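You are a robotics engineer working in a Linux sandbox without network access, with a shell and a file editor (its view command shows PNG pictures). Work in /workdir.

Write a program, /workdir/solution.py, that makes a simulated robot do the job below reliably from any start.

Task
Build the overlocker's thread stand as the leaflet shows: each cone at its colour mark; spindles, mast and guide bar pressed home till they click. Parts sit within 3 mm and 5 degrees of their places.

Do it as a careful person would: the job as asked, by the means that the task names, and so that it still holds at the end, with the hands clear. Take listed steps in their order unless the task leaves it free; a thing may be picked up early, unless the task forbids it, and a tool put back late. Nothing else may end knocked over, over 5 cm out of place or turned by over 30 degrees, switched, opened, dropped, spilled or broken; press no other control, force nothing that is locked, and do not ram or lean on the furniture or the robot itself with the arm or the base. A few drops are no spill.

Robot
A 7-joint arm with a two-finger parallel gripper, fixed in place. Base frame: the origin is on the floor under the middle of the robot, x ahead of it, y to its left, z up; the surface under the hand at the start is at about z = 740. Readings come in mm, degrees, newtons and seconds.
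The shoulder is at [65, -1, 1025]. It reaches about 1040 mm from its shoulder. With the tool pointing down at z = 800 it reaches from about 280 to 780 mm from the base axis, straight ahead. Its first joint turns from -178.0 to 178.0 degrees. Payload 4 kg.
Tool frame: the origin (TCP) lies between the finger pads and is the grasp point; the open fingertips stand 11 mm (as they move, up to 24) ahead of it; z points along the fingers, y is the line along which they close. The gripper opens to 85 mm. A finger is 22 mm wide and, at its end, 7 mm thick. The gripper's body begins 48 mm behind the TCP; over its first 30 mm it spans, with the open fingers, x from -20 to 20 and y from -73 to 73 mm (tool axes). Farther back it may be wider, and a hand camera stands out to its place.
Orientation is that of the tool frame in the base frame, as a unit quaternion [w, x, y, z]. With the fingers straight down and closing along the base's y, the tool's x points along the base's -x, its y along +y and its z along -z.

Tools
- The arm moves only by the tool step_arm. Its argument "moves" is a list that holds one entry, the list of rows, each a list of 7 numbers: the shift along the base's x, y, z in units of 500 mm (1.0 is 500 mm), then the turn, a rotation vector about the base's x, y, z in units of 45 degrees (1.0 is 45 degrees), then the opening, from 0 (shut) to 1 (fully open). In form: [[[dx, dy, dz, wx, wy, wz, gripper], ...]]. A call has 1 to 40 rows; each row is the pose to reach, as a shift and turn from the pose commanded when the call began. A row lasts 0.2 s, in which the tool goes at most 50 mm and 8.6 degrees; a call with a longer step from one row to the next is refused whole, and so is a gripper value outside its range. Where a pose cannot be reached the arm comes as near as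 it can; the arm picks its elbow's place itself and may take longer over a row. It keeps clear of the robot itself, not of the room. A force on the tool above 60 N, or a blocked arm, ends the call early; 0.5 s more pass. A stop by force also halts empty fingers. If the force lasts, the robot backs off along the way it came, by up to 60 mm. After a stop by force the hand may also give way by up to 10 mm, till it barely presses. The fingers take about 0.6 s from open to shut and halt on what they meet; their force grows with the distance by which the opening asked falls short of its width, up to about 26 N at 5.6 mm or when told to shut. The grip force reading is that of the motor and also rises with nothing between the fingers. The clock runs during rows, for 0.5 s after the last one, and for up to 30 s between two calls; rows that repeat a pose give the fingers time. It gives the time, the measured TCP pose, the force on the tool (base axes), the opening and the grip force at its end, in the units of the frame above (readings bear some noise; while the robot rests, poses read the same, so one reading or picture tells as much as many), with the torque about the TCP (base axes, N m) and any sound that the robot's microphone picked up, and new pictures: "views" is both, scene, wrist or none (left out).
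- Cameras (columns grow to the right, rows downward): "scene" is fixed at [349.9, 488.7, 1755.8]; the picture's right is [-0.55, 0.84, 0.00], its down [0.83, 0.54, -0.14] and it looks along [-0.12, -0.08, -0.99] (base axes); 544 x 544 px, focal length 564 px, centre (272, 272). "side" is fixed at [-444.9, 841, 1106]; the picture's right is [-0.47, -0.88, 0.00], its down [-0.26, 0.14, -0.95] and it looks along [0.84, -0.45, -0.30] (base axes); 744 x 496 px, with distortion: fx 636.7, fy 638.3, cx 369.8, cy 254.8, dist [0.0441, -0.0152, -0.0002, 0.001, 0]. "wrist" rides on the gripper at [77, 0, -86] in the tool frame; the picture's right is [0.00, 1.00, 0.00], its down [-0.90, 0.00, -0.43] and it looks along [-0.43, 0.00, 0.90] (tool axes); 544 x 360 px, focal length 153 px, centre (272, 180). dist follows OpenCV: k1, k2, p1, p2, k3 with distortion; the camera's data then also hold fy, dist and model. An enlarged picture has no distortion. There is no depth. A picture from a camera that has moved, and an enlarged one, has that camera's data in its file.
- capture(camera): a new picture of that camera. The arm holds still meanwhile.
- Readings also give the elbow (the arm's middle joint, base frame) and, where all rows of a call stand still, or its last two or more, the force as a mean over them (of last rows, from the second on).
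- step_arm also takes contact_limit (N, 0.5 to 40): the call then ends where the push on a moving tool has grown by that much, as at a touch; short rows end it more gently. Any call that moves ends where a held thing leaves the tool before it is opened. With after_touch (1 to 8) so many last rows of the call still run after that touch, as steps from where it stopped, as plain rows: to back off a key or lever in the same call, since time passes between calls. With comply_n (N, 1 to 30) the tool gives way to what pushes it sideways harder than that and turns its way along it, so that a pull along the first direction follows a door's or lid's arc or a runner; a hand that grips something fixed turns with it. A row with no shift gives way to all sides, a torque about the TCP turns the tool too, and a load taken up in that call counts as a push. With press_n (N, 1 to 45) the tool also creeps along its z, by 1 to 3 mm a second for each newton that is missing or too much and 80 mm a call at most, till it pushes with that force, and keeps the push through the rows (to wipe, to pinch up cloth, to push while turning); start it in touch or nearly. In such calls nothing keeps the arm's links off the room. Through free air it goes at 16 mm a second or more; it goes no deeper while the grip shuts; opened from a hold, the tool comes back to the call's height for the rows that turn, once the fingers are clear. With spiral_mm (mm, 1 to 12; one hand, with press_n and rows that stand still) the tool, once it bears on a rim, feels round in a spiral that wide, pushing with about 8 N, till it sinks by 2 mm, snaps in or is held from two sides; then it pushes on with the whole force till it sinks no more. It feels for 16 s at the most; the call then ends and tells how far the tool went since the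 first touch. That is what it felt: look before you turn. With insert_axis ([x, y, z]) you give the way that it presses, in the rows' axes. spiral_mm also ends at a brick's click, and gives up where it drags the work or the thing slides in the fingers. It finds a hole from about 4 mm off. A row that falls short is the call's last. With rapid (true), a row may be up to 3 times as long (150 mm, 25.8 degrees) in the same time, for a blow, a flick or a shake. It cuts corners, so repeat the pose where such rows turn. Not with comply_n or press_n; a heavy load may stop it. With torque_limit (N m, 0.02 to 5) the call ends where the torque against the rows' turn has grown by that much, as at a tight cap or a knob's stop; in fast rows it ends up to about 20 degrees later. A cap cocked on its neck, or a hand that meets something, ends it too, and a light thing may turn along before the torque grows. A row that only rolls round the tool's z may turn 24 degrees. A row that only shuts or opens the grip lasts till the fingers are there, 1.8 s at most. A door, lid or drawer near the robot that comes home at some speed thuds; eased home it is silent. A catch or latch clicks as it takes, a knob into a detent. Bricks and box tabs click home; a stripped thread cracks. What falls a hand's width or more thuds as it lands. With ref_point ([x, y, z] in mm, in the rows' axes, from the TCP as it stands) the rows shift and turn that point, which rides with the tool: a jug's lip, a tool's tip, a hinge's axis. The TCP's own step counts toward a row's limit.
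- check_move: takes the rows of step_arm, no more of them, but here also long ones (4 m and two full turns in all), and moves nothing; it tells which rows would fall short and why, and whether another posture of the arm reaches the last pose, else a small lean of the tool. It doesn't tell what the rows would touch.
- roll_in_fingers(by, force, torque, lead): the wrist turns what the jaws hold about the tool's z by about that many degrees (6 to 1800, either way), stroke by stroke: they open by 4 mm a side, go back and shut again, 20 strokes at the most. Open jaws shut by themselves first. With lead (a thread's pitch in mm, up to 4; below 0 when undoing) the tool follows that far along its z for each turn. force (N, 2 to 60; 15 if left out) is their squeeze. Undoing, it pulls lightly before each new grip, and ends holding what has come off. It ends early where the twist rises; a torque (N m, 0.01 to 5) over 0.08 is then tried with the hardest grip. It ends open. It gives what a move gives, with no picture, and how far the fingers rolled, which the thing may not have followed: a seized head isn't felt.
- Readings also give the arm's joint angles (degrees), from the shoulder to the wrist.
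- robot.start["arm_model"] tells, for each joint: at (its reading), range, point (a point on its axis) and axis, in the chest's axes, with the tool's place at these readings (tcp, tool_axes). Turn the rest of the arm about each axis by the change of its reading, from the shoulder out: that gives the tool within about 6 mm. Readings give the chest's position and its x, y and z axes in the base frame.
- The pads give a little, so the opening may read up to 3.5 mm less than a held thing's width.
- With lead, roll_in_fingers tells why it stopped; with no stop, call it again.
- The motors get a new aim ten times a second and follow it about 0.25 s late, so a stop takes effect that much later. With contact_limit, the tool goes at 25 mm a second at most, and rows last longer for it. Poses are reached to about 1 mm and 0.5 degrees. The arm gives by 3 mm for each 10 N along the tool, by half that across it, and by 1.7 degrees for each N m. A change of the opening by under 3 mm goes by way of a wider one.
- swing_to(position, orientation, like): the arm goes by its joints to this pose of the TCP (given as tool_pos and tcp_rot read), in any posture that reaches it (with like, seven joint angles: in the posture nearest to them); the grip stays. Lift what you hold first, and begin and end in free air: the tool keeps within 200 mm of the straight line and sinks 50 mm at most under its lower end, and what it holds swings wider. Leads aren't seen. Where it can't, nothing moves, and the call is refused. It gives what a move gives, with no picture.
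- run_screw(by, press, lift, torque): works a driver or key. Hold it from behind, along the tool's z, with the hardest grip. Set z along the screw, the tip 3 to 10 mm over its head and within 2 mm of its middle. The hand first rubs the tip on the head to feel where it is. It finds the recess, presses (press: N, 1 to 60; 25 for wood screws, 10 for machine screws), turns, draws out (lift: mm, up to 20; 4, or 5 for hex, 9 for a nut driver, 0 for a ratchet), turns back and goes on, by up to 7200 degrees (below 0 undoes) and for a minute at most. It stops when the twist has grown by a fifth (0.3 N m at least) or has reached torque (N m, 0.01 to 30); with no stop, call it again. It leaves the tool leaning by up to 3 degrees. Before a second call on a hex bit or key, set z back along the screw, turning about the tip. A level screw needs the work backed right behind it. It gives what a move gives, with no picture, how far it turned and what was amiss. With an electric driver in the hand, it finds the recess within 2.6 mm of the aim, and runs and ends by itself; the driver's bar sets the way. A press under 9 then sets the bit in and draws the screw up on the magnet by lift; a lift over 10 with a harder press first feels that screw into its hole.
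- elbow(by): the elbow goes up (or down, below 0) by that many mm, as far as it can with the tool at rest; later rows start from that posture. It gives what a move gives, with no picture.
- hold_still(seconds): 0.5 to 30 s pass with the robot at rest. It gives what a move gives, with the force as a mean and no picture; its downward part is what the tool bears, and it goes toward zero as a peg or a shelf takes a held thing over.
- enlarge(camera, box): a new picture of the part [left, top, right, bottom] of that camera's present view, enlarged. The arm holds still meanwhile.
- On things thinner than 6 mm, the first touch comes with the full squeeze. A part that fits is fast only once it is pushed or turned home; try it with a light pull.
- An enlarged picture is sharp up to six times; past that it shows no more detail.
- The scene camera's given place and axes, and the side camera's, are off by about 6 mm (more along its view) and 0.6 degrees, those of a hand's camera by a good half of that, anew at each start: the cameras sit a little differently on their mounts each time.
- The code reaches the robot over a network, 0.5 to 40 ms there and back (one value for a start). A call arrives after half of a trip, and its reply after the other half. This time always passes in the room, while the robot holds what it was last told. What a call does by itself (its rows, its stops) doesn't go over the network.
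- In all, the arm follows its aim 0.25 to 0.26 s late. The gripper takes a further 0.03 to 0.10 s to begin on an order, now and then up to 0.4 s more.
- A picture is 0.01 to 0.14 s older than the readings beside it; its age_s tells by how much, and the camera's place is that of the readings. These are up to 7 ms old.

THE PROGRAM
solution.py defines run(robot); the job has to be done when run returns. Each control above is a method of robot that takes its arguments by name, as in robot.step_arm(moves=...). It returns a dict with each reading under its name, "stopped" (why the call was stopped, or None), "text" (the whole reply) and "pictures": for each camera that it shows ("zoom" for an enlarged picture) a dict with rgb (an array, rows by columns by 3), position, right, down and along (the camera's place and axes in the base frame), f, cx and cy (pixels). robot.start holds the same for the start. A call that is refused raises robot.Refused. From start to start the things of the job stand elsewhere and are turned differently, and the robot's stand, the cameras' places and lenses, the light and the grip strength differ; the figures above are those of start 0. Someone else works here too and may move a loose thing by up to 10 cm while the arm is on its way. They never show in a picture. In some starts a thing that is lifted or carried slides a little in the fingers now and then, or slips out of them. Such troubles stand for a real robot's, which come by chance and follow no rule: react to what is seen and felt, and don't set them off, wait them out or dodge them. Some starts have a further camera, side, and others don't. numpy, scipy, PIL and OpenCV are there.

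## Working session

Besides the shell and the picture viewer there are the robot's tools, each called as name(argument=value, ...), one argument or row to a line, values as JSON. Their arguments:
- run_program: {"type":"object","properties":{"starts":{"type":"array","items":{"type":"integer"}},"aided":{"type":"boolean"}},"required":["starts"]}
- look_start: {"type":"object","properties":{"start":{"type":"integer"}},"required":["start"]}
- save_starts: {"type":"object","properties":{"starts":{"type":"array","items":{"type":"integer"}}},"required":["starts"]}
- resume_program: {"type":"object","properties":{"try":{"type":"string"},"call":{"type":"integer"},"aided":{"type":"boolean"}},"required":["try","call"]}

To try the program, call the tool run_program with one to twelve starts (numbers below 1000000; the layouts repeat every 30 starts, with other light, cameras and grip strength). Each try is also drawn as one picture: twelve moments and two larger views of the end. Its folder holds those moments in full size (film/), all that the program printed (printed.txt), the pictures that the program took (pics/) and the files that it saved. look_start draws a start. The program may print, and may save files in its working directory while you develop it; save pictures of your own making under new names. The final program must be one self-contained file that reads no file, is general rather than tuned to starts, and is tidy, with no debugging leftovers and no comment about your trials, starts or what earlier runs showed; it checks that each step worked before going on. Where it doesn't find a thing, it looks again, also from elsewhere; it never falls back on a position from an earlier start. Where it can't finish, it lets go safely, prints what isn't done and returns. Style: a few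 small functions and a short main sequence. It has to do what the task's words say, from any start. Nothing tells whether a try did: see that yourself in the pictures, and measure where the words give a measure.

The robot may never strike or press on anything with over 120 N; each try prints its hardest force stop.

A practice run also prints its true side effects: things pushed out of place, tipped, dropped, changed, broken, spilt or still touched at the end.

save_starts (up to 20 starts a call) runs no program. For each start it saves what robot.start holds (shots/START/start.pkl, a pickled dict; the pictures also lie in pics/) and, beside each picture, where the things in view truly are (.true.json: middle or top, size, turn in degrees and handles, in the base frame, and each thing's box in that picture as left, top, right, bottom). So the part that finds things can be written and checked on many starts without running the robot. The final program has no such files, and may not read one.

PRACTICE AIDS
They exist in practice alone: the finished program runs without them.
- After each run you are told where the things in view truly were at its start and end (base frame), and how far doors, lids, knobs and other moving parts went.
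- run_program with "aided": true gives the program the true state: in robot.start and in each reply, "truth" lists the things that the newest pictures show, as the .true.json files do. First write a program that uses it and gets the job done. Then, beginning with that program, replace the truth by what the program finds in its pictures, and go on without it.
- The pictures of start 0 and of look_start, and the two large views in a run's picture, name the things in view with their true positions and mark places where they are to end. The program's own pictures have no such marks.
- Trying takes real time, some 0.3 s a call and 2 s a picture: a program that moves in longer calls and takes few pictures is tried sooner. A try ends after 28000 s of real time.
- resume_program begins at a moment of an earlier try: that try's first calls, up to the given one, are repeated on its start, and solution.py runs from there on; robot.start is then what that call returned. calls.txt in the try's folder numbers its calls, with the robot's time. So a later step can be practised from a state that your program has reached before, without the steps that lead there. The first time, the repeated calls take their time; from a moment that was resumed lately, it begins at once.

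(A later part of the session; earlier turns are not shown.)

run_program(
  starts=[83,84,85,86,87,88,89,90,91,95,96,100],
)

```text
start 83: the program ran to its end; ended at 794 s after 595 calls; force stops 0; side effects: none; picture: runs/050_start83/film.png
truly, at the start (base frame, mm): thread stand base middle [453.0, 494.0, 752.0], turned -41.0 degrees; felt pad middle [107.0, 564.0, 744.0], turned 110.0 degrees; cone adapter middle [291.0, 507.0, 757.0], turned 133.0 degrees; yellow thread cone middle [610.0, 251.0, 794.0], turned 137.0 degrees; felt pad middle [138.0, 477.0, 744.0], turned -39.0 degrees; cone adapter middle [340.0, 434.0, 757.0], turned 152.0 degrees; red thread cone middle [225.0, 717.0, 794.0], turned 106.0 degrees; felt pad middle [151.0, 653.0, 744.0], turned -56.0 degrees; cone adapter middle [396.0, 400.0, 757.0], turned 155.0 degrees; black thread cone middle [312.0, 646.0, 794.0], turned 144.0 degrees; felt pad middle [213.0, 580.0, 744.0], turned 165.0 degrees; cone adapter middle [477.0, 332.0, 757.0], turned -89.0 degrees; white thread cone middle [656.0, 358.0, 794.0], turned 63.0 degrees; spindle middle [450.0, 223.0, 781.0], turned 135.0 degrees; spindle middle [484.0, 257.0, 781.0], turned 135.0 degrees; spindle middle [484.0, 189.0, 781.0], turned 135.0 degrees
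truly, at the end (base frame, mm): thread stand base middle [453.0, 494.0, 752.0], turned -41.0 degrees; felt pad middle [416.0, 528.0, 768.0], turned 29.0 degrees; cone adapter middle [416.0, 527.0, 789.0], turned 117.0 degrees; yellow thread cone middle [360.0, 576.0, 826.0], turned 161.0 degrees; felt pad middle [547.0, 413.0, 768.0], turned -40.0 degrees; cone adapter middle [546.0, 413.0, 789.0], turned 158.0 degrees; red thread cone middle [416.0, 527.0, 826.0], turned 92.0 degrees; felt pad middle [360.0, 577.0, 768.0], turned -45.0 degrees; cone adapter middle [491.0, 461.0, 789.0], turned -176.0 degrees; black thread cone middle [490.0, 461.0, 826.0], turned 124.0 degrees; felt pad middle [492.0, 461.0, 768.0], turned 124.0 degrees; cone adapter middle [360.0, 576.0, 789.0], turned -82.0 degrees; white thread cone middle [547.0, 412.0, 826.0], turned 96.0 degrees; spindle middle [491.0, 461.0, 789.0], turned 154.0 degrees; spindle middle [360.0, 576.0, 789.0], turned 153.0 degrees; spindle middle [546.0, 412.0, 789.0], turned 174.0 degrees
The thread stand is built.

start 84: the program ran to its end; ended at 759 s after 554 calls; force stops 0; side effects: none; picture: runs/050_start84/film.png
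truly, at the start (base frame, mm): thread stand base middle [354.0, 502.0, 752.0], turned -45.0 degrees; felt pad middle [18.0, 572.0, 744.0], turned -127.0 degrees; cone adapter middle [209.0, 655.0, 757.0], turned -99.0 degrees; yellow thread cone middle [571.0, 294.0, 794.0], turned -34.0 degrees; felt pad middle [55.0, 488.0, 744.0], turned 119.0 degrees; cone adapter middle [271.0, 467.0, 757.0], turned 134.0 degrees; red thread cone middle [146.0, 698.0, 794.0], turned 148.0 degrees; felt pad middle [79.0, 639.0, 744.0], turned 153.0 degrees; cone adapter middle [222.0, 511.0, 757.0], turned 159.0 degrees; black thread cone middle [237.0, 792.0, 794.0], turned 116.0 degrees; felt pad middle [158.0, 604.0, 744.0], turned 130.0 degrees; cone adapter middle [371.0, 359.0, 757.0], turned 147.0 degrees; white thread cone middle [512.0, 349.0, 794.0], turned 146.0 degrees; spindle middle [380.0, 223.0, 781.0], turned 135.0 degrees; spindle middle [414.0, 257.0, 781.0], turned 135.0 degrees; spindle middle [414.0, 189.0, 781.0], turned 135.0 degrees
truly, at the end (base frame, mm): thread stand base middle [354.0, 502.0, 752.0], turned -45.0 degrees; felt pad middle [317.0, 538.0, 768.0], turned -130.0 degrees; cone adapter middle [266.0, 590.0, 789.0], turned -146.0 degrees; yellow thread cone middle [265.0, 589.0, 826.0], turned -49.0 degrees; felt pad middle [441.0, 415.0, 768.0], turned 72.0 degrees; cone adapter middle [388.0, 466.0, 789.0], turned 115.0 degrees; red thread cone middle [319.0, 537.0, 826.0], turned 111.0 degrees; felt pad middle [266.0, 590.0, 768.0], turned 95.0 degrees; cone adapter middle [319.0, 537.0, 789.0], turned 117.0 degrees; black thread cone middle [389.0, 466.0, 826.0], turned 53.0 degrees; felt pad middle [389.0, 466.0, 768.0], turned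 66.0 degrees; cone adapter middle [442.0, 414.0, 789.0], turned 143.0 degrees; white thread cone middle [441.0, 415.0, 826.0], turned 154.0 degrees; spindle middle [389.0, 467.0, 789.0], turned 145.0 degrees; spindle middle [266.0, 590.0, 789.0], turned 144.0 degrees; spindle middle [441.0, 414.0, 789.0], turned 151.0 degrees
The thread stand is built.

start 85: the program ran to its end; ended at 813 s after 566 calls; force stops 0; side effects: none; picture: runs/050_start85/film.png
truly, at the start (base frame, mm): thread stand base middle [408.0, 522.0, 752.0], turned -42.0 degrees; felt pad middle [80.0, 599.0, 744.0], turned 59.0 degrees; cone adapter middle [251.0, 665.0, 757.0], turned -177.0 degrees; yellow thread cone middle [684.0, 322.0, 794.0], turned 112.0 degrees; felt pad middle [147.0, 507.0, 744.0], turned -142.0 degrees; cone adapter middle [404.0, 385.0, 757.0], turned 87.0 degrees; red thread cone middle [187.0, 717.0, 794.0], turned 7.0 degrees; felt pad middle [132.0, 655.0, 744.0], turned 133.0 degrees; cone adapter middle [536.0, 292.0, 757.0], turned -53.0 degrees; black thread cone middle [286.0, 761.0, 794.0], turned -86.0 degrees; felt pad middle [205.0, 556.0, 744.0], turned -127.0 degrees; cone adapter middle [476.0, 330.0, 757.0], turned -119.0 degrees; white thread cone middle [582.0, 368.0, 794.0], turned -55.0 degrees; spindle middle [450.0, 223.0, 781.0], turned 135.0 degrees; spindle middle [484.0, 257.0, 781.0], turned 135.0 degrees; spindle middle [484.0, 189.0, 781.0], turned 135.0 degrees
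truly, at the end (base frame, mm): thread stand base middle [408.0, 522.0, 752.0], turned -42.0 degrees; felt pad middle [445.0, 489.0, 768.0], turned -12.0 degrees; cone adapter middle [500.0, 439.0, 789.0], turned 126.0 degrees; yellow thread cone middle [316.0, 604.0, 826.0], turned 118.0 degrees; felt pad middle [500.0, 438.0, 768.0], turned -99.0 degrees; cone adapter middle [445.0, 488.0, 789.0], turned 102.0 degrees; red thread cone middle [371.0, 555.0, 826.0], turned -26.0 degrees; felt pad middle [370.0, 555.0, 768.0], turned 127.0 degrees; cone adapter middle [371.0, 555.0, 789.0], turned -27.0 degrees; black thread cone middle [444.0, 488.0, 826.0], turned -111.0 degrees; felt pad middle [317.0, 605.0, 768.0], turned 141.0 degrees; cone adapter middle [316.0, 604.0, 789.0], turned -110.0 degrees; white thread cone middle [501.0, 438.0, 826.0], turned -42.0 degrees; spindle middle [445.0, 488.0, 789.0], turned 153.0 degrees; spindle middle [316.0, 605.0, 789.0], turned 152.0 degrees; spindle middle [500.0, 439.0, 789.0], turned 174.0 degrees
Trying again: the fingers are empty.
The thread stand is built.

start 86: the program ran to its end; ended at 745 s after 547 calls; force stops 0; side effects: none; picture: runs/050_start86/film.png
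truly, at the start (base frame, mm): thread stand base middle [403.0, 464.0, 752.0], turned -47.0 degrees; felt pad middle [22.0, 569.0, 744.0], turned 27.0 degrees; cone adapter middle [159.0, 664.0, 757.0], turned 161.0 degrees; yellow thread cone middle [509.0, 268.0, 794.0], turned -163.0 degrees; felt pad middle [109.0, 476.0, 744.0], turned 131.0 degrees; cone adapter middle [363.0, 153.0, 757.0], turned 92.0 degrees; red thread cone middle [276.0, 746.0, 794.0], turned 8.0 degrees; felt pad middle [94.0, 616.0, 744.0], turned 107.0 degrees; cone adapter middle [334.0, 405.0, 757.0], turned 105.0 degrees; black thread cone middle [240.0, 621.0, 794.0], turned 160.0 degrees; felt pad middle [175.0, 565.0, 744.0], turned -161.0 degrees; cone adapter middle [465.0, 56.0, 757.0], turned -132.0 degrees; white thread cone middle [574.0, 322.0, 794.0], turned 125.0 degrees; spindle middle [415.0, 187.0, 781.0], turned 135.0 degrees; spindle middle [449.0, 221.0, 781.0], turned 135.0 degrees; spindle middle [449.0, 153.0, 781.0], turned 135.0 degrees
truly, at the end (base frame, mm): thread stand base middle [403.0, 464.0, 752.0], turned -47.0 degrees; felt pad middle [369.0, 501.0, 768.0], turned 5.0 degrees; cone adapter middle [368.0, 500.0, 789.0], turned 169.0 degrees; yellow thread cone middle [317.0, 555.0, 826.0], turned -150.0 degrees; felt pad middle [489.0, 374.0, 768.0], turned 120.0 degrees; cone adapter middle [488.0, 375.0, 789.0], turned 139.0 degrees; red thread cone middle [368.0, 500.0, 826.0], turned 68.0 degrees; felt pad middle [437.0, 429.0, 768.0], turned 49.0 degrees; cone adapter middle [318.0, 555.0, 789.0], turned 93.0 degrees; black thread cone middle [436.0, 428.0, 826.0], turned 145.0 degrees; felt pad middle [318.0, 555.0, 768.0], turned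 -152.0 degrees; cone adapter middle [437.0, 428.0, 789.0], turned -99.0 degrees; white thread cone middle [488.0, 376.0, 826.0], turned 151.0 degrees; spindle middle [437.0, 428.0, 789.0], turned 150.0 degrees; spindle middle [317.0, 554.0, 789.0], turned 149.0 degrees; spindle middle [488.0, 374.0, 789.0], turned 157.0 degrees
The thread stand is built.

start 87: the program ran to its end; ended at 760 s after 554 calls; force stops 0; side effects: none; picture: runs/050_start87/film.png
truly, at the start (base frame, mm): thread stand base middle [448.0, 582.0, 752.0], turned -44.0 degrees; felt pad middle [78.0, 667.0, 744.0], turned 121.0 degrees; cone adapter middle [280.0, 567.0, 757.0], turned 154.0 degrees; yellow thread cone middle [575.0, 329.0, 794.0], turned 125.0 degrees; felt pad middle [138.0, 591.0, 744.0], turned 2.0 degrees; cone adapter middle [364.0, 554.0, 757.0], turned 135.0 degrees; red thread cone middle [295.0, 868.0, 794.0], turned 9.0 degrees; felt pad middle [179.0, 704.0, 744.0], turned 118.0 degrees; cone adapter middle [343.0, 495.0, 757.0], turned 128.0 degrees; black thread cone middle [305.0, 739.0, 794.0], turned 139.0 degrees; felt pad middle [240.0, 656.0, 744.0], turned 136.0 degrees; cone adapter middle [399.0, 449.0, 757.0], turned -20.0 degrees; white thread cone middle [609.0, 407.0, 794.0], turned 117.0 degrees; spindle middle [450.0, 293.0, 781.0], turned 135.0 degrees; spindle middle [484.0, 327.0, 781.0], turned 135.0 degrees; spindle middle [484.0, 260.0, 781.0], turned 135.0 degrees
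truly, at the end (base frame, mm): thread stand base middle [448.0, 582.0, 752.0], turned -44.0 degrees; felt pad middle [537.0, 497.0, 768.0], turned 124.0 degrees; cone adapter middle [412.0, 617.0, 789.0], turned 131.0 degrees; yellow thread cone middle [359.0, 668.0, 826.0], turned 138.0 degrees; felt pad middle [413.0, 616.0, 768.0], turned -4.0 degrees; cone adapter middle [359.0, 667.0, 789.0], turned 119.0 degrees; red thread cone middle [412.0, 618.0, 826.0], turned 17.0 degrees; felt pad middle [359.0, 669.0, 768.0], turned 129.0 degrees; cone adapter middle [538.0, 496.0, 789.0], turned 117.0 degrees; black thread cone middle [485.0, 547.0, 826.0], turned 114.0 degrees; felt pad middle [483.0, 548.0, 768.0], turned 93.0 degrees; cone adapter middle [484.0, 547.0, 789.0], turned -27.0 degrees; white thread cone middle [537.0, 497.0, 826.0], turned 141.0 degrees; spindle middle [359.0, 668.0, 789.0], turned 144.0 degrees; spindle middle [412.0, 617.0, 789.0], turned 143.0 degrees; spindle middle [538.0, 496.0, 789.0], turned 149.0 degrees
The thread stand is built.

start 88: the program ran to its end; ended at 2202 s after 1584 calls; force stops 0; side effects: none; picture: runs/050_start88/film.png
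truly, at the start (base frame, mm): thread stand base middle [321.0, 470.0, 752.0], turned -39.0 degrees; felt pad middle [-53.0, 570.0, 744.0], turned -136.0 degrees; cone adapter middle [178.0, 479.0, 757.0], turned 135.0 degrees; yellow thread cone middle [479.0, 203.0, 794.0], turned 136.0 degrees; felt pad middle [22.0, 468.0, 744.0], turned 97.0 degrees; cone adapter middle [229.0, 429.0, 757.0], turned 135.0 degrees; red thread cone middle [189.0, 763.0, 794.0], turned -177.0 degrees; felt pad middle [75.0, 576.0, 744.0], turned 148.0 degrees; cone adapter middle [280.0, 378.0, 757.0], turned 135.0 degrees; black thread cone middle [161.0, 609.0, 794.0], turned -31.0 degrees; felt pad middle [97.0, 679.0, 744.0], turned 166.0 degrees; cone adapter middle [84.0, 410.0, 757.0], turned 152.0 degrees; white thread cone middle [463.0, 300.0, 794.0], turned 117.0 degrees; spindle middle [344.0, 187.0, 781.0], turned 135.0 degrees; spindle middle [378.0, 221.0, 781.0], turned 135.0 degrees; spindle middle [378.0, 153.0, 781.0], turned 135.0 degrees
truly, at the end (base frame, mm): thread stand base middle [321.0, 470.0, 752.0], turned -39.0 degrees; felt pad middle [224.0, 548.0, 768.0], turned -141.0 degrees; cone adapter middle [282.0, 501.0, 789.0], turned 112.0 degrees; yellow thread cone middle [225.0, 548.0, 826.0], turned -133.0 degrees; felt pad middle [359.0, 439.0, 768.0], turned 82.0 degrees; cone adapter middle [225.0, 548.0, 789.0], turned -174.0 degrees; red thread cone middle [281.0, 500.0, 826.0], turned -132.0 degrees; felt pad middle [282.0, 502.0, 768.0], turned 140.0 degrees; cone adapter middle [360.0, 438.0, 789.0], turned 125.0 degrees; black thread cone middle [359.0, 439.0, 826.0], turned -92.0 degrees; felt pad middle [417.0, 392.0, 768.0],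 turned 154.0 degrees; cone adapter middle [417.0, 392.0, 789.0], turned 175.0 degrees; white thread cone middle [418.0, 392.0, 826.0], turned 131.0 degrees; spindle middle [417.0, 391.0, 789.0], turned -147.0 degrees; spindle middle [225.0, 548.0, 789.0], turned 153.0 degrees; spindle middle [360.0, 438.0, 789.0], turned -141.0 degrees
Trying again: the mast does not go in.
Trying again: this end of the mast does not click.
Trying again: the fingers are empty.
Trying again: the mast does not go in.
Trying again: the hand has no room to put the mast in.
Trying again: the mast does not go in.
Trying again: the fingers are empty.
Stopped: the arm was stopped on its way. Not done: mast, bar

start 89: the program ran to its end; ended at 854 s after 608 calls; force stops 0; side effects: none; picture: runs/050_start89/film.png
truly, at the start (base frame, mm): thread stand base middle [398.0, 471.0, 752.0], turned -46.0 degrees; felt pad middle [47.0, 535.0, 744.0], turned 17.0 degrees; cone adapter middle [230.0, 504.0, 757.0], turned -51.0 degrees; yellow thread cone middle [518.0, 248.0, 794.0], turned 152.0 degrees; felt pad middle [122.0, 467.0, 744.0], turned -145.0 degrees; cone adapter middle [386.0, 325.0, 757.0], turned -177.0 degrees; red thread cone middle [153.0, 678.0, 794.0], turned 68.0 degrees; felt pad middle [102.0, 612.0, 744.0], turned 120.0 degrees; cone adapter middle [437.0, 101.0, 757.0], turned -41.0 degrees; black thread cone middle [255.0, 644.0, 794.0], turned 143.0 degrees; felt pad middle [191.0, 579.0, 744.0], turned 168.0 degrees; cone adapter middle [346.0, 388.0, 757.0], turned 89.0 degrees; white thread cone middle [586.0, 327.0, 794.0], turned 46.0 degrees; spindle middle [415.0, 187.0, 781.0], turned 135.0 degrees; spindle middle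 [449.0, 221.0, 781.0], turned 135.0 degrees; spindle middle [449.0, 153.0, 781.0], turned 135.0 degrees
truly, at the end (base frame, mm): thread stand base middle [398.0, 471.0, 752.0], turned -46.0 degrees; felt pad middle [434.0, 436.0, 768.0], turned -29.0 degrees; cone adapter middle [311.0, 560.0, 789.0], turned -78.0 degrees; yellow thread cone middle [311.0, 560.0, 826.0], turned 167.0 degrees; felt pad middle [484.0, 383.0, 768.0], turned -107.0 degrees; cone adapter middle [433.0, 436.0, 789.0], turned -176.0 degrees; red thread cone middle [364.0, 507.0, 826.0], turned 60.0 degrees; felt pad middle [363.0, 507.0, 768.0], turned 109.0 degrees; cone adapter middle [484.0, 383.0, 789.0], turned -87.0 degrees; black thread cone middle [432.0, 435.0, 826.0], turned 145.0 degrees; felt pad middle [312.0, 561.0, 768.0], turned 120.0 degrees; cone adapter middle [363.0, 506.0, 789.0], turned 82.0 degrees; white thread cone middle [485.0, 382.0, 826.0], turned 88.0 degrees; spindle middle [433.0, 435.0, 789.0], turned 150.0 degrees; spindle middle [311.0, 560.0, 789.0], turned 148.0 degrees; spindle middle [484.0, 382.0, 789.0], turned 158.0 degrees
Trying again: it is not clear how the cone sits in the fingers.
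Trying again: the fingers are empty.
The thread stand is built.

start 90: the program ran to its end; ended at 739 s after 530 calls; force stops 0; side effects: none; picture: runs/050_start90/film.png
truly, at the start (base frame, mm): thread stand base middle [389.0, 537.0, 752.0], turned -45.0 degrees; felt pad middle [70.0, 614.0, 744.0], turned -149.0 degrees; cone adapter middle [245.0, 535.0, 757.0], turned 80.0 degrees; yellow thread cone middle [549.0, 294.0, 794.0], turned 109.0 degrees; felt pad middle [117.0, 535.0, 744.0], turned -119.0 degrees; cone adapter middle [412.0, 397.0, 757.0], turned 10.0 degrees; red thread cone middle [220.0, 795.0, 794.0], turned 41.0 degrees; felt pad middle [151.0, 738.0, 744.0], turned 45.0 degrees; cone adapter middle [303.0, 496.0, 757.0], turned -127.0 degrees; black thread cone middle [213.0, 693.0, 794.0], turned -118.0 degrees; felt pad middle [180.0, 610.0, 744.0], turned 147.0 degrees; cone adapter middle [425.0, 174.0, 757.0], turned -129.0 degrees; white thread cone middle [604.0, 379.0, 794.0], turned -144.0 degrees; spindle middle [415.0, 258.0, 781.0], turned 135.0 degrees; spindle middle [449.0, 292.0, 781.0], turned 135.0 degrees; spindle middle [449.0, 224.0, 781.0], turned 135.0 degrees
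truly, at the end (base frame, mm): thread stand base middle [389.0, 537.0, 752.0], turned -45.0 degrees; felt pad middle [354.0, 573.0, 768.0], turned -164.0 degrees; cone adapter middle [424.0, 502.0, 789.0], turned 53.0 degrees; yellow thread cone middle [301.0, 625.0, 826.0], turned 122.0 degrees; felt pad middle [302.0, 625.0, 768.0], turned -174.0 degrees; cone adapter middle [301.0, 625.0, 789.0], turned 7.0 degrees; red thread cone middle [353.0, 572.0, 826.0], turned 22.0 degrees; felt pad middle [476.0, 450.0, 768.0], turned 82.0 degrees; cone adapter middle [353.0, 572.0, 789.0], turned -160.0 degrees; black thread cone middle [424.0, 502.0, 826.0], turned -150.0 degrees; felt pad middle [424.0, 502.0, 768.0], turned 83.0 degrees; cone adapter middle [476.0, 450.0, 789.0], turned -109.0 degrees; white thread cone middle [477.0, 449.0, 826.0], turned -119.0 degrees; spindle middle [424.0, 502.0, 789.0], turned 144.0 degrees; spindle middle [301.0, 625.0, 789.0], turned 143.0 degrees; spindle middle [477.0, 450.0, 789.0], turned 149.0 degrees
The thread stand is built.

start 91: the program ran to its end; ended at 829 s after 607 calls; force stops 0; side effects: none; picture: runs/050_start91/film.png
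truly, at the start (base frame, mm): thread stand base middle [397.0, 618.0, 752.0], turned -45.0 degrees; felt pad middle [48.0, 710.0, 744.0], turned 84.0 degrees; cone adapter middle [228.0, 651.0, 757.0], turned -151.0 degrees; yellow thread cone middle [505.0, 408.0, 794.0], turned 160.0 degrees; felt pad middle [117.0, 630.0, 744.0], turned -10.0 degrees; cone adapter middle [284.0, 605.0, 757.0], turned 121.0 degrees; red thread cone middle [170.0, 809.0, 794.0], turned -107.0 degrees; felt pad middle [117.0, 753.0, 744.0], turned 135.0 degrees; cone adapter middle [326.0, 552.0, 757.0], turned 161.0 degrees; black thread cone middle [225.0, 741.0, 794.0], turned 134.0 degrees; felt pad middle [171.0, 693.0, 744.0], turned 122.0 degrees; cone adapter middle [436.0, 462.0, 757.0], turned -81.0 degrees; white thread cone middle [572.0, 477.0, 794.0], turned 46.0 degrees; spindle middle [415.0, 329.0, 781.0], turned 135.0 degrees; spindle middle [449.0, 363.0, 781.0], turned 135.0 degrees; spindle middle [449.0, 295.0, 781.0], turned 135.0 degrees
truly, at the end (base frame, mm): thread stand base middle [398.0, 618.0, 752.0], turned -45.0 degrees; felt pad middle [433.0, 583.0, 768.0], turned 22.0 degrees; cone adapter middle [310.0, 707.0, 789.0], turned -164.0 degrees; yellow thread cone middle [310.0, 708.0, 826.0], turned 176.0 degrees; felt pad middle [363.0, 655.0, 768.0], turned -37.0 degrees; cone adapter middle [362.0, 653.0, 789.0], turned 81.0 degrees; red thread cone middle [363.0, 653.0, 826.0], turned -129.0 degrees; felt pad middle [310.0, 707.0, 768.0], turned 138.0 degrees; cone adapter middle [485.0, 530.0, 789.0], turned -167.0 degrees; black thread cone middle [433.0, 582.0, 826.0], turned 145.0 degrees; felt pad middle [485.0, 530.0, 768.0],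 turned 101.0 degrees; cone adapter middle [433.0, 582.0, 789.0], turned -61.0 degrees; white thread cone middle [485.0, 531.0, 826.0], turned 91.0 degrees; spindle middle [310.0, 707.0, 789.0], turned 137.0 degrees; spindle middle [362.0, 654.0, 789.0], turned 136.0 degrees; spindle middle [485.0, 530.0, 789.0], turned 142.0 degrees
Trying again: the adapter is not firmly in the fingers.
Trying again: the cone is no longer where it was.
The thread stand is built.

start 95: the program ran to its end; ended at 790 s after 562 calls; force stops 0; side effects: none; picture: runs/050_start95/film.png
truly, at the start (base frame, mm): thread stand base middle [340.0, 473.0, 752.0], turned -44.0 degrees; felt pad middle [162.0, 502.0, 744.0], turned 72.0 degrees; cone adapter middle [77.0, 546.0, 757.0], turned -43.0 degrees; yellow thread cone middle [476.0, 224.0, 794.0], turned 31.0 degrees; felt pad middle [32.0, 477.0, 744.0], turned 163.0 degrees; cone adapter middle [370.0, 320.0, 757.0], turned -36.0 degrees; red thread cone middle [45.0, 617.0, 794.0], turned 161.0 degrees; felt pad middle [-47.0, 541.0, 744.0], turned 23.0 degrees; cone adapter middle [593.0, 357.0, 757.0], turned -176.0 degrees; black thread cone middle [176.0, 626.0, 794.0], turned 131.0 degrees; felt pad middle [199.0, 736.0, 744.0], turned -136.0 degrees; cone adapter middle [370.0, 90.0, 757.0], turned -174.0 degrees; white thread cone middle [502.0, 321.0, 794.0], turned -106.0 degrees; spindle middle [344.0, 187.0, 781.0], turned 135.0 degrees; spindle middle [378.0, 221.0, 781.0], turned 135.0 degrees; spindle middle [378.0, 153.0, 781.0], turned 135.0 degrees
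truly, at the end (base frame, mm): thread stand base middle [340.0, 473.0, 752.0], turned -44.0 degrees; felt pad middle [304.0, 507.0, 768.0], turned 99.0 degrees; cone adapter middle [250.0, 559.0, 789.0], turned -85.0 degrees; yellow thread cone middle [250.0, 560.0, 826.0], turned 49.0 degrees; felt pad middle [376.0, 439.0, 768.0], turned 145.0 degrees; cone adapter middle [304.0, 508.0, 789.0], turned -23.0 degrees; red thread cone middle [305.0, 508.0, 826.0], turned 131.0 degrees; felt pad middle [249.0, 559.0, 768.0], turned 14.0 degrees; cone adapter middle [430.0, 387.0, 789.0], turned -180.0 degrees; black thread cone middle [378.0, 438.0, 826.0], turned 83.0 degrees; felt pad middle [429.0, 387.0, 768.0], turned -154.0 degrees; cone adapter middle [376.0, 438.0, 789.0], turned -56.0 degrees; white thread cone middle [429.0, 388.0, 826.0], turned -96.0 degrees; spindle middle [376.0, 438.0, 789.0], turned -152.0 degrees; spindle middle [250.0, 559.0, 789.0], turned 147.0 degrees; spindle middle [429.0, 387.0, 789.0], turned -144.0 degrees
The thread stand is built.

start 96: the program ran to its end; ended at 898 s after 611 calls; force stops 0; side effects: none; picture: runs/050_start96/film.png
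truly, at the start (base frame, mm): thread stand base middle [292.0, 509.0, 752.0], turned -44.0 degrees; felt pad middle [-30.0, 606.0, 744.0], turned -144.0 degrees; cone adapter middle [156.0, 522.0, 757.0], turned 139.0 degrees; yellow thread cone middle [442.0, 273.0, 794.0], turned 133.0 degrees; felt pad middle [22.0, 482.0, 744.0], turned 137.0 degrees; cone adapter middle [284.0, 373.0, 757.0], turned 170.0 degrees; red thread cone middle [23.0, 683.0, 794.0], turned 19.0 degrees; felt pad middle [139.0, 773.0, 744.0], turned -57.0 degrees; cone adapter middle [563.0, 389.0, 757.0], turned 89.0 degrees; black thread cone middle [113.0, 650.0, 794.0], turned 142.0 degrees; felt pad middle [75.0, 574.0, 744.0], turned -115.0 degrees; cone adapter middle [331.0, 108.0, 757.0], turned -22.0 degrees; white thread cone middle [446.0, 370.0, 794.0], turned 133.0 degrees; spindle middle [309.0, 223.0, 781.0], turned 135.0 degrees; spindle middle [343.0, 257.0, 781.0], turned 135.0 degrees; spindle middle [343.0, 189.0, 781.0], turned 135.0 degrees
truly, at the end (base frame, mm): thread stand base middle [292.0, 509.0, 752.0], turned -44.0 degrees; felt pad middle [203.0, 596.0, 768.0], turned 132.0 degrees; cone adapter middle [203.0, 595.0, 789.0], turned 105.0 degrees; yellow thread cone middle [204.0, 596.0, 826.0], turned 147.0 degrees; felt pad middle [328.0, 474.0, 768.0], turned 54.0 degrees; cone adapter middle [256.0, 543.0, 789.0], turned -133.0 degrees; red thread cone middle [257.0, 543.0, 826.0], turned -14.0 degrees; felt pad middle [381.0, 423.0, 768.0], turned -114.0 degrees; cone adapter middle [380.0, 422.0, 789.0], turned -10.0 degrees; black thread cone middle [328.0, 473.0, 826.0], turned 71.0 degrees; felt pad middle [256.0, 544.0, 768.0], turned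 -145.0 degrees; cone adapter middle [328.0, 474.0, 789.0], turned 91.0 degrees; white thread cone middle [381.0, 422.0, 826.0], turned 132.0 degrees; spindle middle [328.0, 474.0, 789.0], turned -163.0 degrees; spindle middle [203.0, 595.0, 789.0], turned 152.0 degrees; spindle middle [381.0, 422.0, 789.0], turned 146.0 degrees
Trying again: the pad is no longer where it was.
Trying again: the hand has no room to put the adapter in.
Trying again: the fingers are empty.
The thread stand is built.

start 100: the program ran to its end; ended at 1000 s after 730 calls; force stops 0; side effects: none; picture: runs/050_start100/film.png
truly, at the start (base frame, mm): thread stand base middle [430.0, 575.0, 752.0], turned -47.0 degrees; felt pad middle [78.0, 655.0, 744.0], turned -53.0 degrees; cone adapter middle [230.0, 634.0, 757.0], turned -87.0 degrees; yellow thread cone middle [628.0, 356.0, 794.0], turned -114.0 degrees; felt pad middle [165.0, 577.0, 744.0], turned -36.0 degrees; cone adapter middle [372.0, 503.0, 757.0], turned 144.0 degrees; red thread cone middle [193.0, 790.0, 794.0], turned 134.0 degrees; felt pad middle [135.0, 735.0, 744.0], turned 106.0 degrees; cone adapter middle [508.0, 374.0, 757.0], turned -120.0 degrees; black thread cone middle [270.0, 741.0, 794.0], turned -140.0 degrees; felt pad middle [272.0, 859.0, 744.0], turned 114.0 degrees; cone adapter middle [299.0, 588.0, 757.0], turned 31.0 degrees; white thread cone middle [592.0, 442.0, 794.0], turned 138.0 degrees; spindle middle [450.0, 293.0, 781.0], turned 135.0 degrees; spindle middle [484.0, 327.0, 781.0], turned 135.0 degrees; spindle middle [484.0, 260.0, 781.0], turned 135.0 degrees
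truly, at the end (base frame, mm): thread stand base middle [430.0, 575.0, 752.0], turned -47.0 degrees; felt pad middle [395.0, 612.0, 768.0], turned -68.0 degrees; cone adapter middle [396.0, 612.0, 789.0], turned -117.0 degrees; yellow thread cone middle [346.0, 665.0, 826.0], turned -103.0 degrees; felt pad middle [345.0, 665.0, 768.0], turned -86.0 degrees; cone adapter middle [345.0, 665.0, 789.0], turned 129.0 degrees; red thread cone middle [397.0, 612.0, 826.0], turned 71.0 degrees; felt pad middle [464.0, 538.0, 768.0], turned 36.0 degrees; cone adapter middle [464.0, 539.0, 789.0], turned -114.0 degrees; black thread cone middle [464.0, 538.0, 826.0], turned 174.0 degrees; felt pad middle [514.0, 485.0, 768.0], turned 140.0 degrees; cone adapter middle [515.0, 485.0, 789.0], turned 6.0 degrees; white thread cone middle [515.0, 486.0, 826.0], turned 141.0 degrees; spindle middle [345.0, 665.0, 789.0], turned 141.0 degrees; spindle middle [395.0, 611.0, 789.0], turned 140.0 degrees; spindle middle [514.0, 485.0, 789.0], turned 147.0 degrees
Trying again: not seen in place: cone, cone, cone, cone.
Stopped: not seen in place: cone, cone, cone. Not done: the last check
```

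```bash
cd /workdir; ls runs | tail -15; cat dev/ends.py; wc -l solution.py; cat runs/050_start88/printed.txt; cat runs/050_start100/printed.txt
```

```text
049_start80
049_start81
049_start82
050_start100
050_start83
050_start84
050_start85
050_start86
050_start87
050_start88
050_start89
050_start90
050_start91
050_start95
050_start96
import sys,cv2,numpy as np
ims=[]
for r in sys.argv[1:]:
    im=cv2.imread(f'/workdir/runs/{r}/film.png');import glob
    z=sorted(glob.glob(f'/workdir/runs/{r}/pics/*zoom.png'),key=lambda p:int(p.split('/')[-1].split('_')[0]))[-1]
    a=cv2.resize(im[600:1011,658:1262],(500,340));b=cv2.resize(cv2.imread(z),(500,331))[90:240];t=np.vstack([a,b]);cv2.putText(t,r,(5,330),0,0.7,(0,255,0),2);ims.append(t)
while len(ims)%3: ims.append(0*ims[0])
cv2.imwrite('/workdir/pics/ends.png',np.vstack([np.hstack(ims[i:i+3]) for i in range(0,len(ims),3)]))
1837 solution.py
Trying again: the mast does not go in.
Trying again: this end of the mast does not click.
Trying again: the fingers are empty.
Trying again: the mast does not go in.
Trying again: the hand has no room to put the mast in.
Trying again: the mast does not go in.
Trying again: the fingers are empty.
Stopped: the arm was stopped on its way. Not done: mast, bar
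Trying again: not seen in place: cone, cone, cone, cone.
Stopped: not seen in place: cone, cone, cone. Not done: the last check
```

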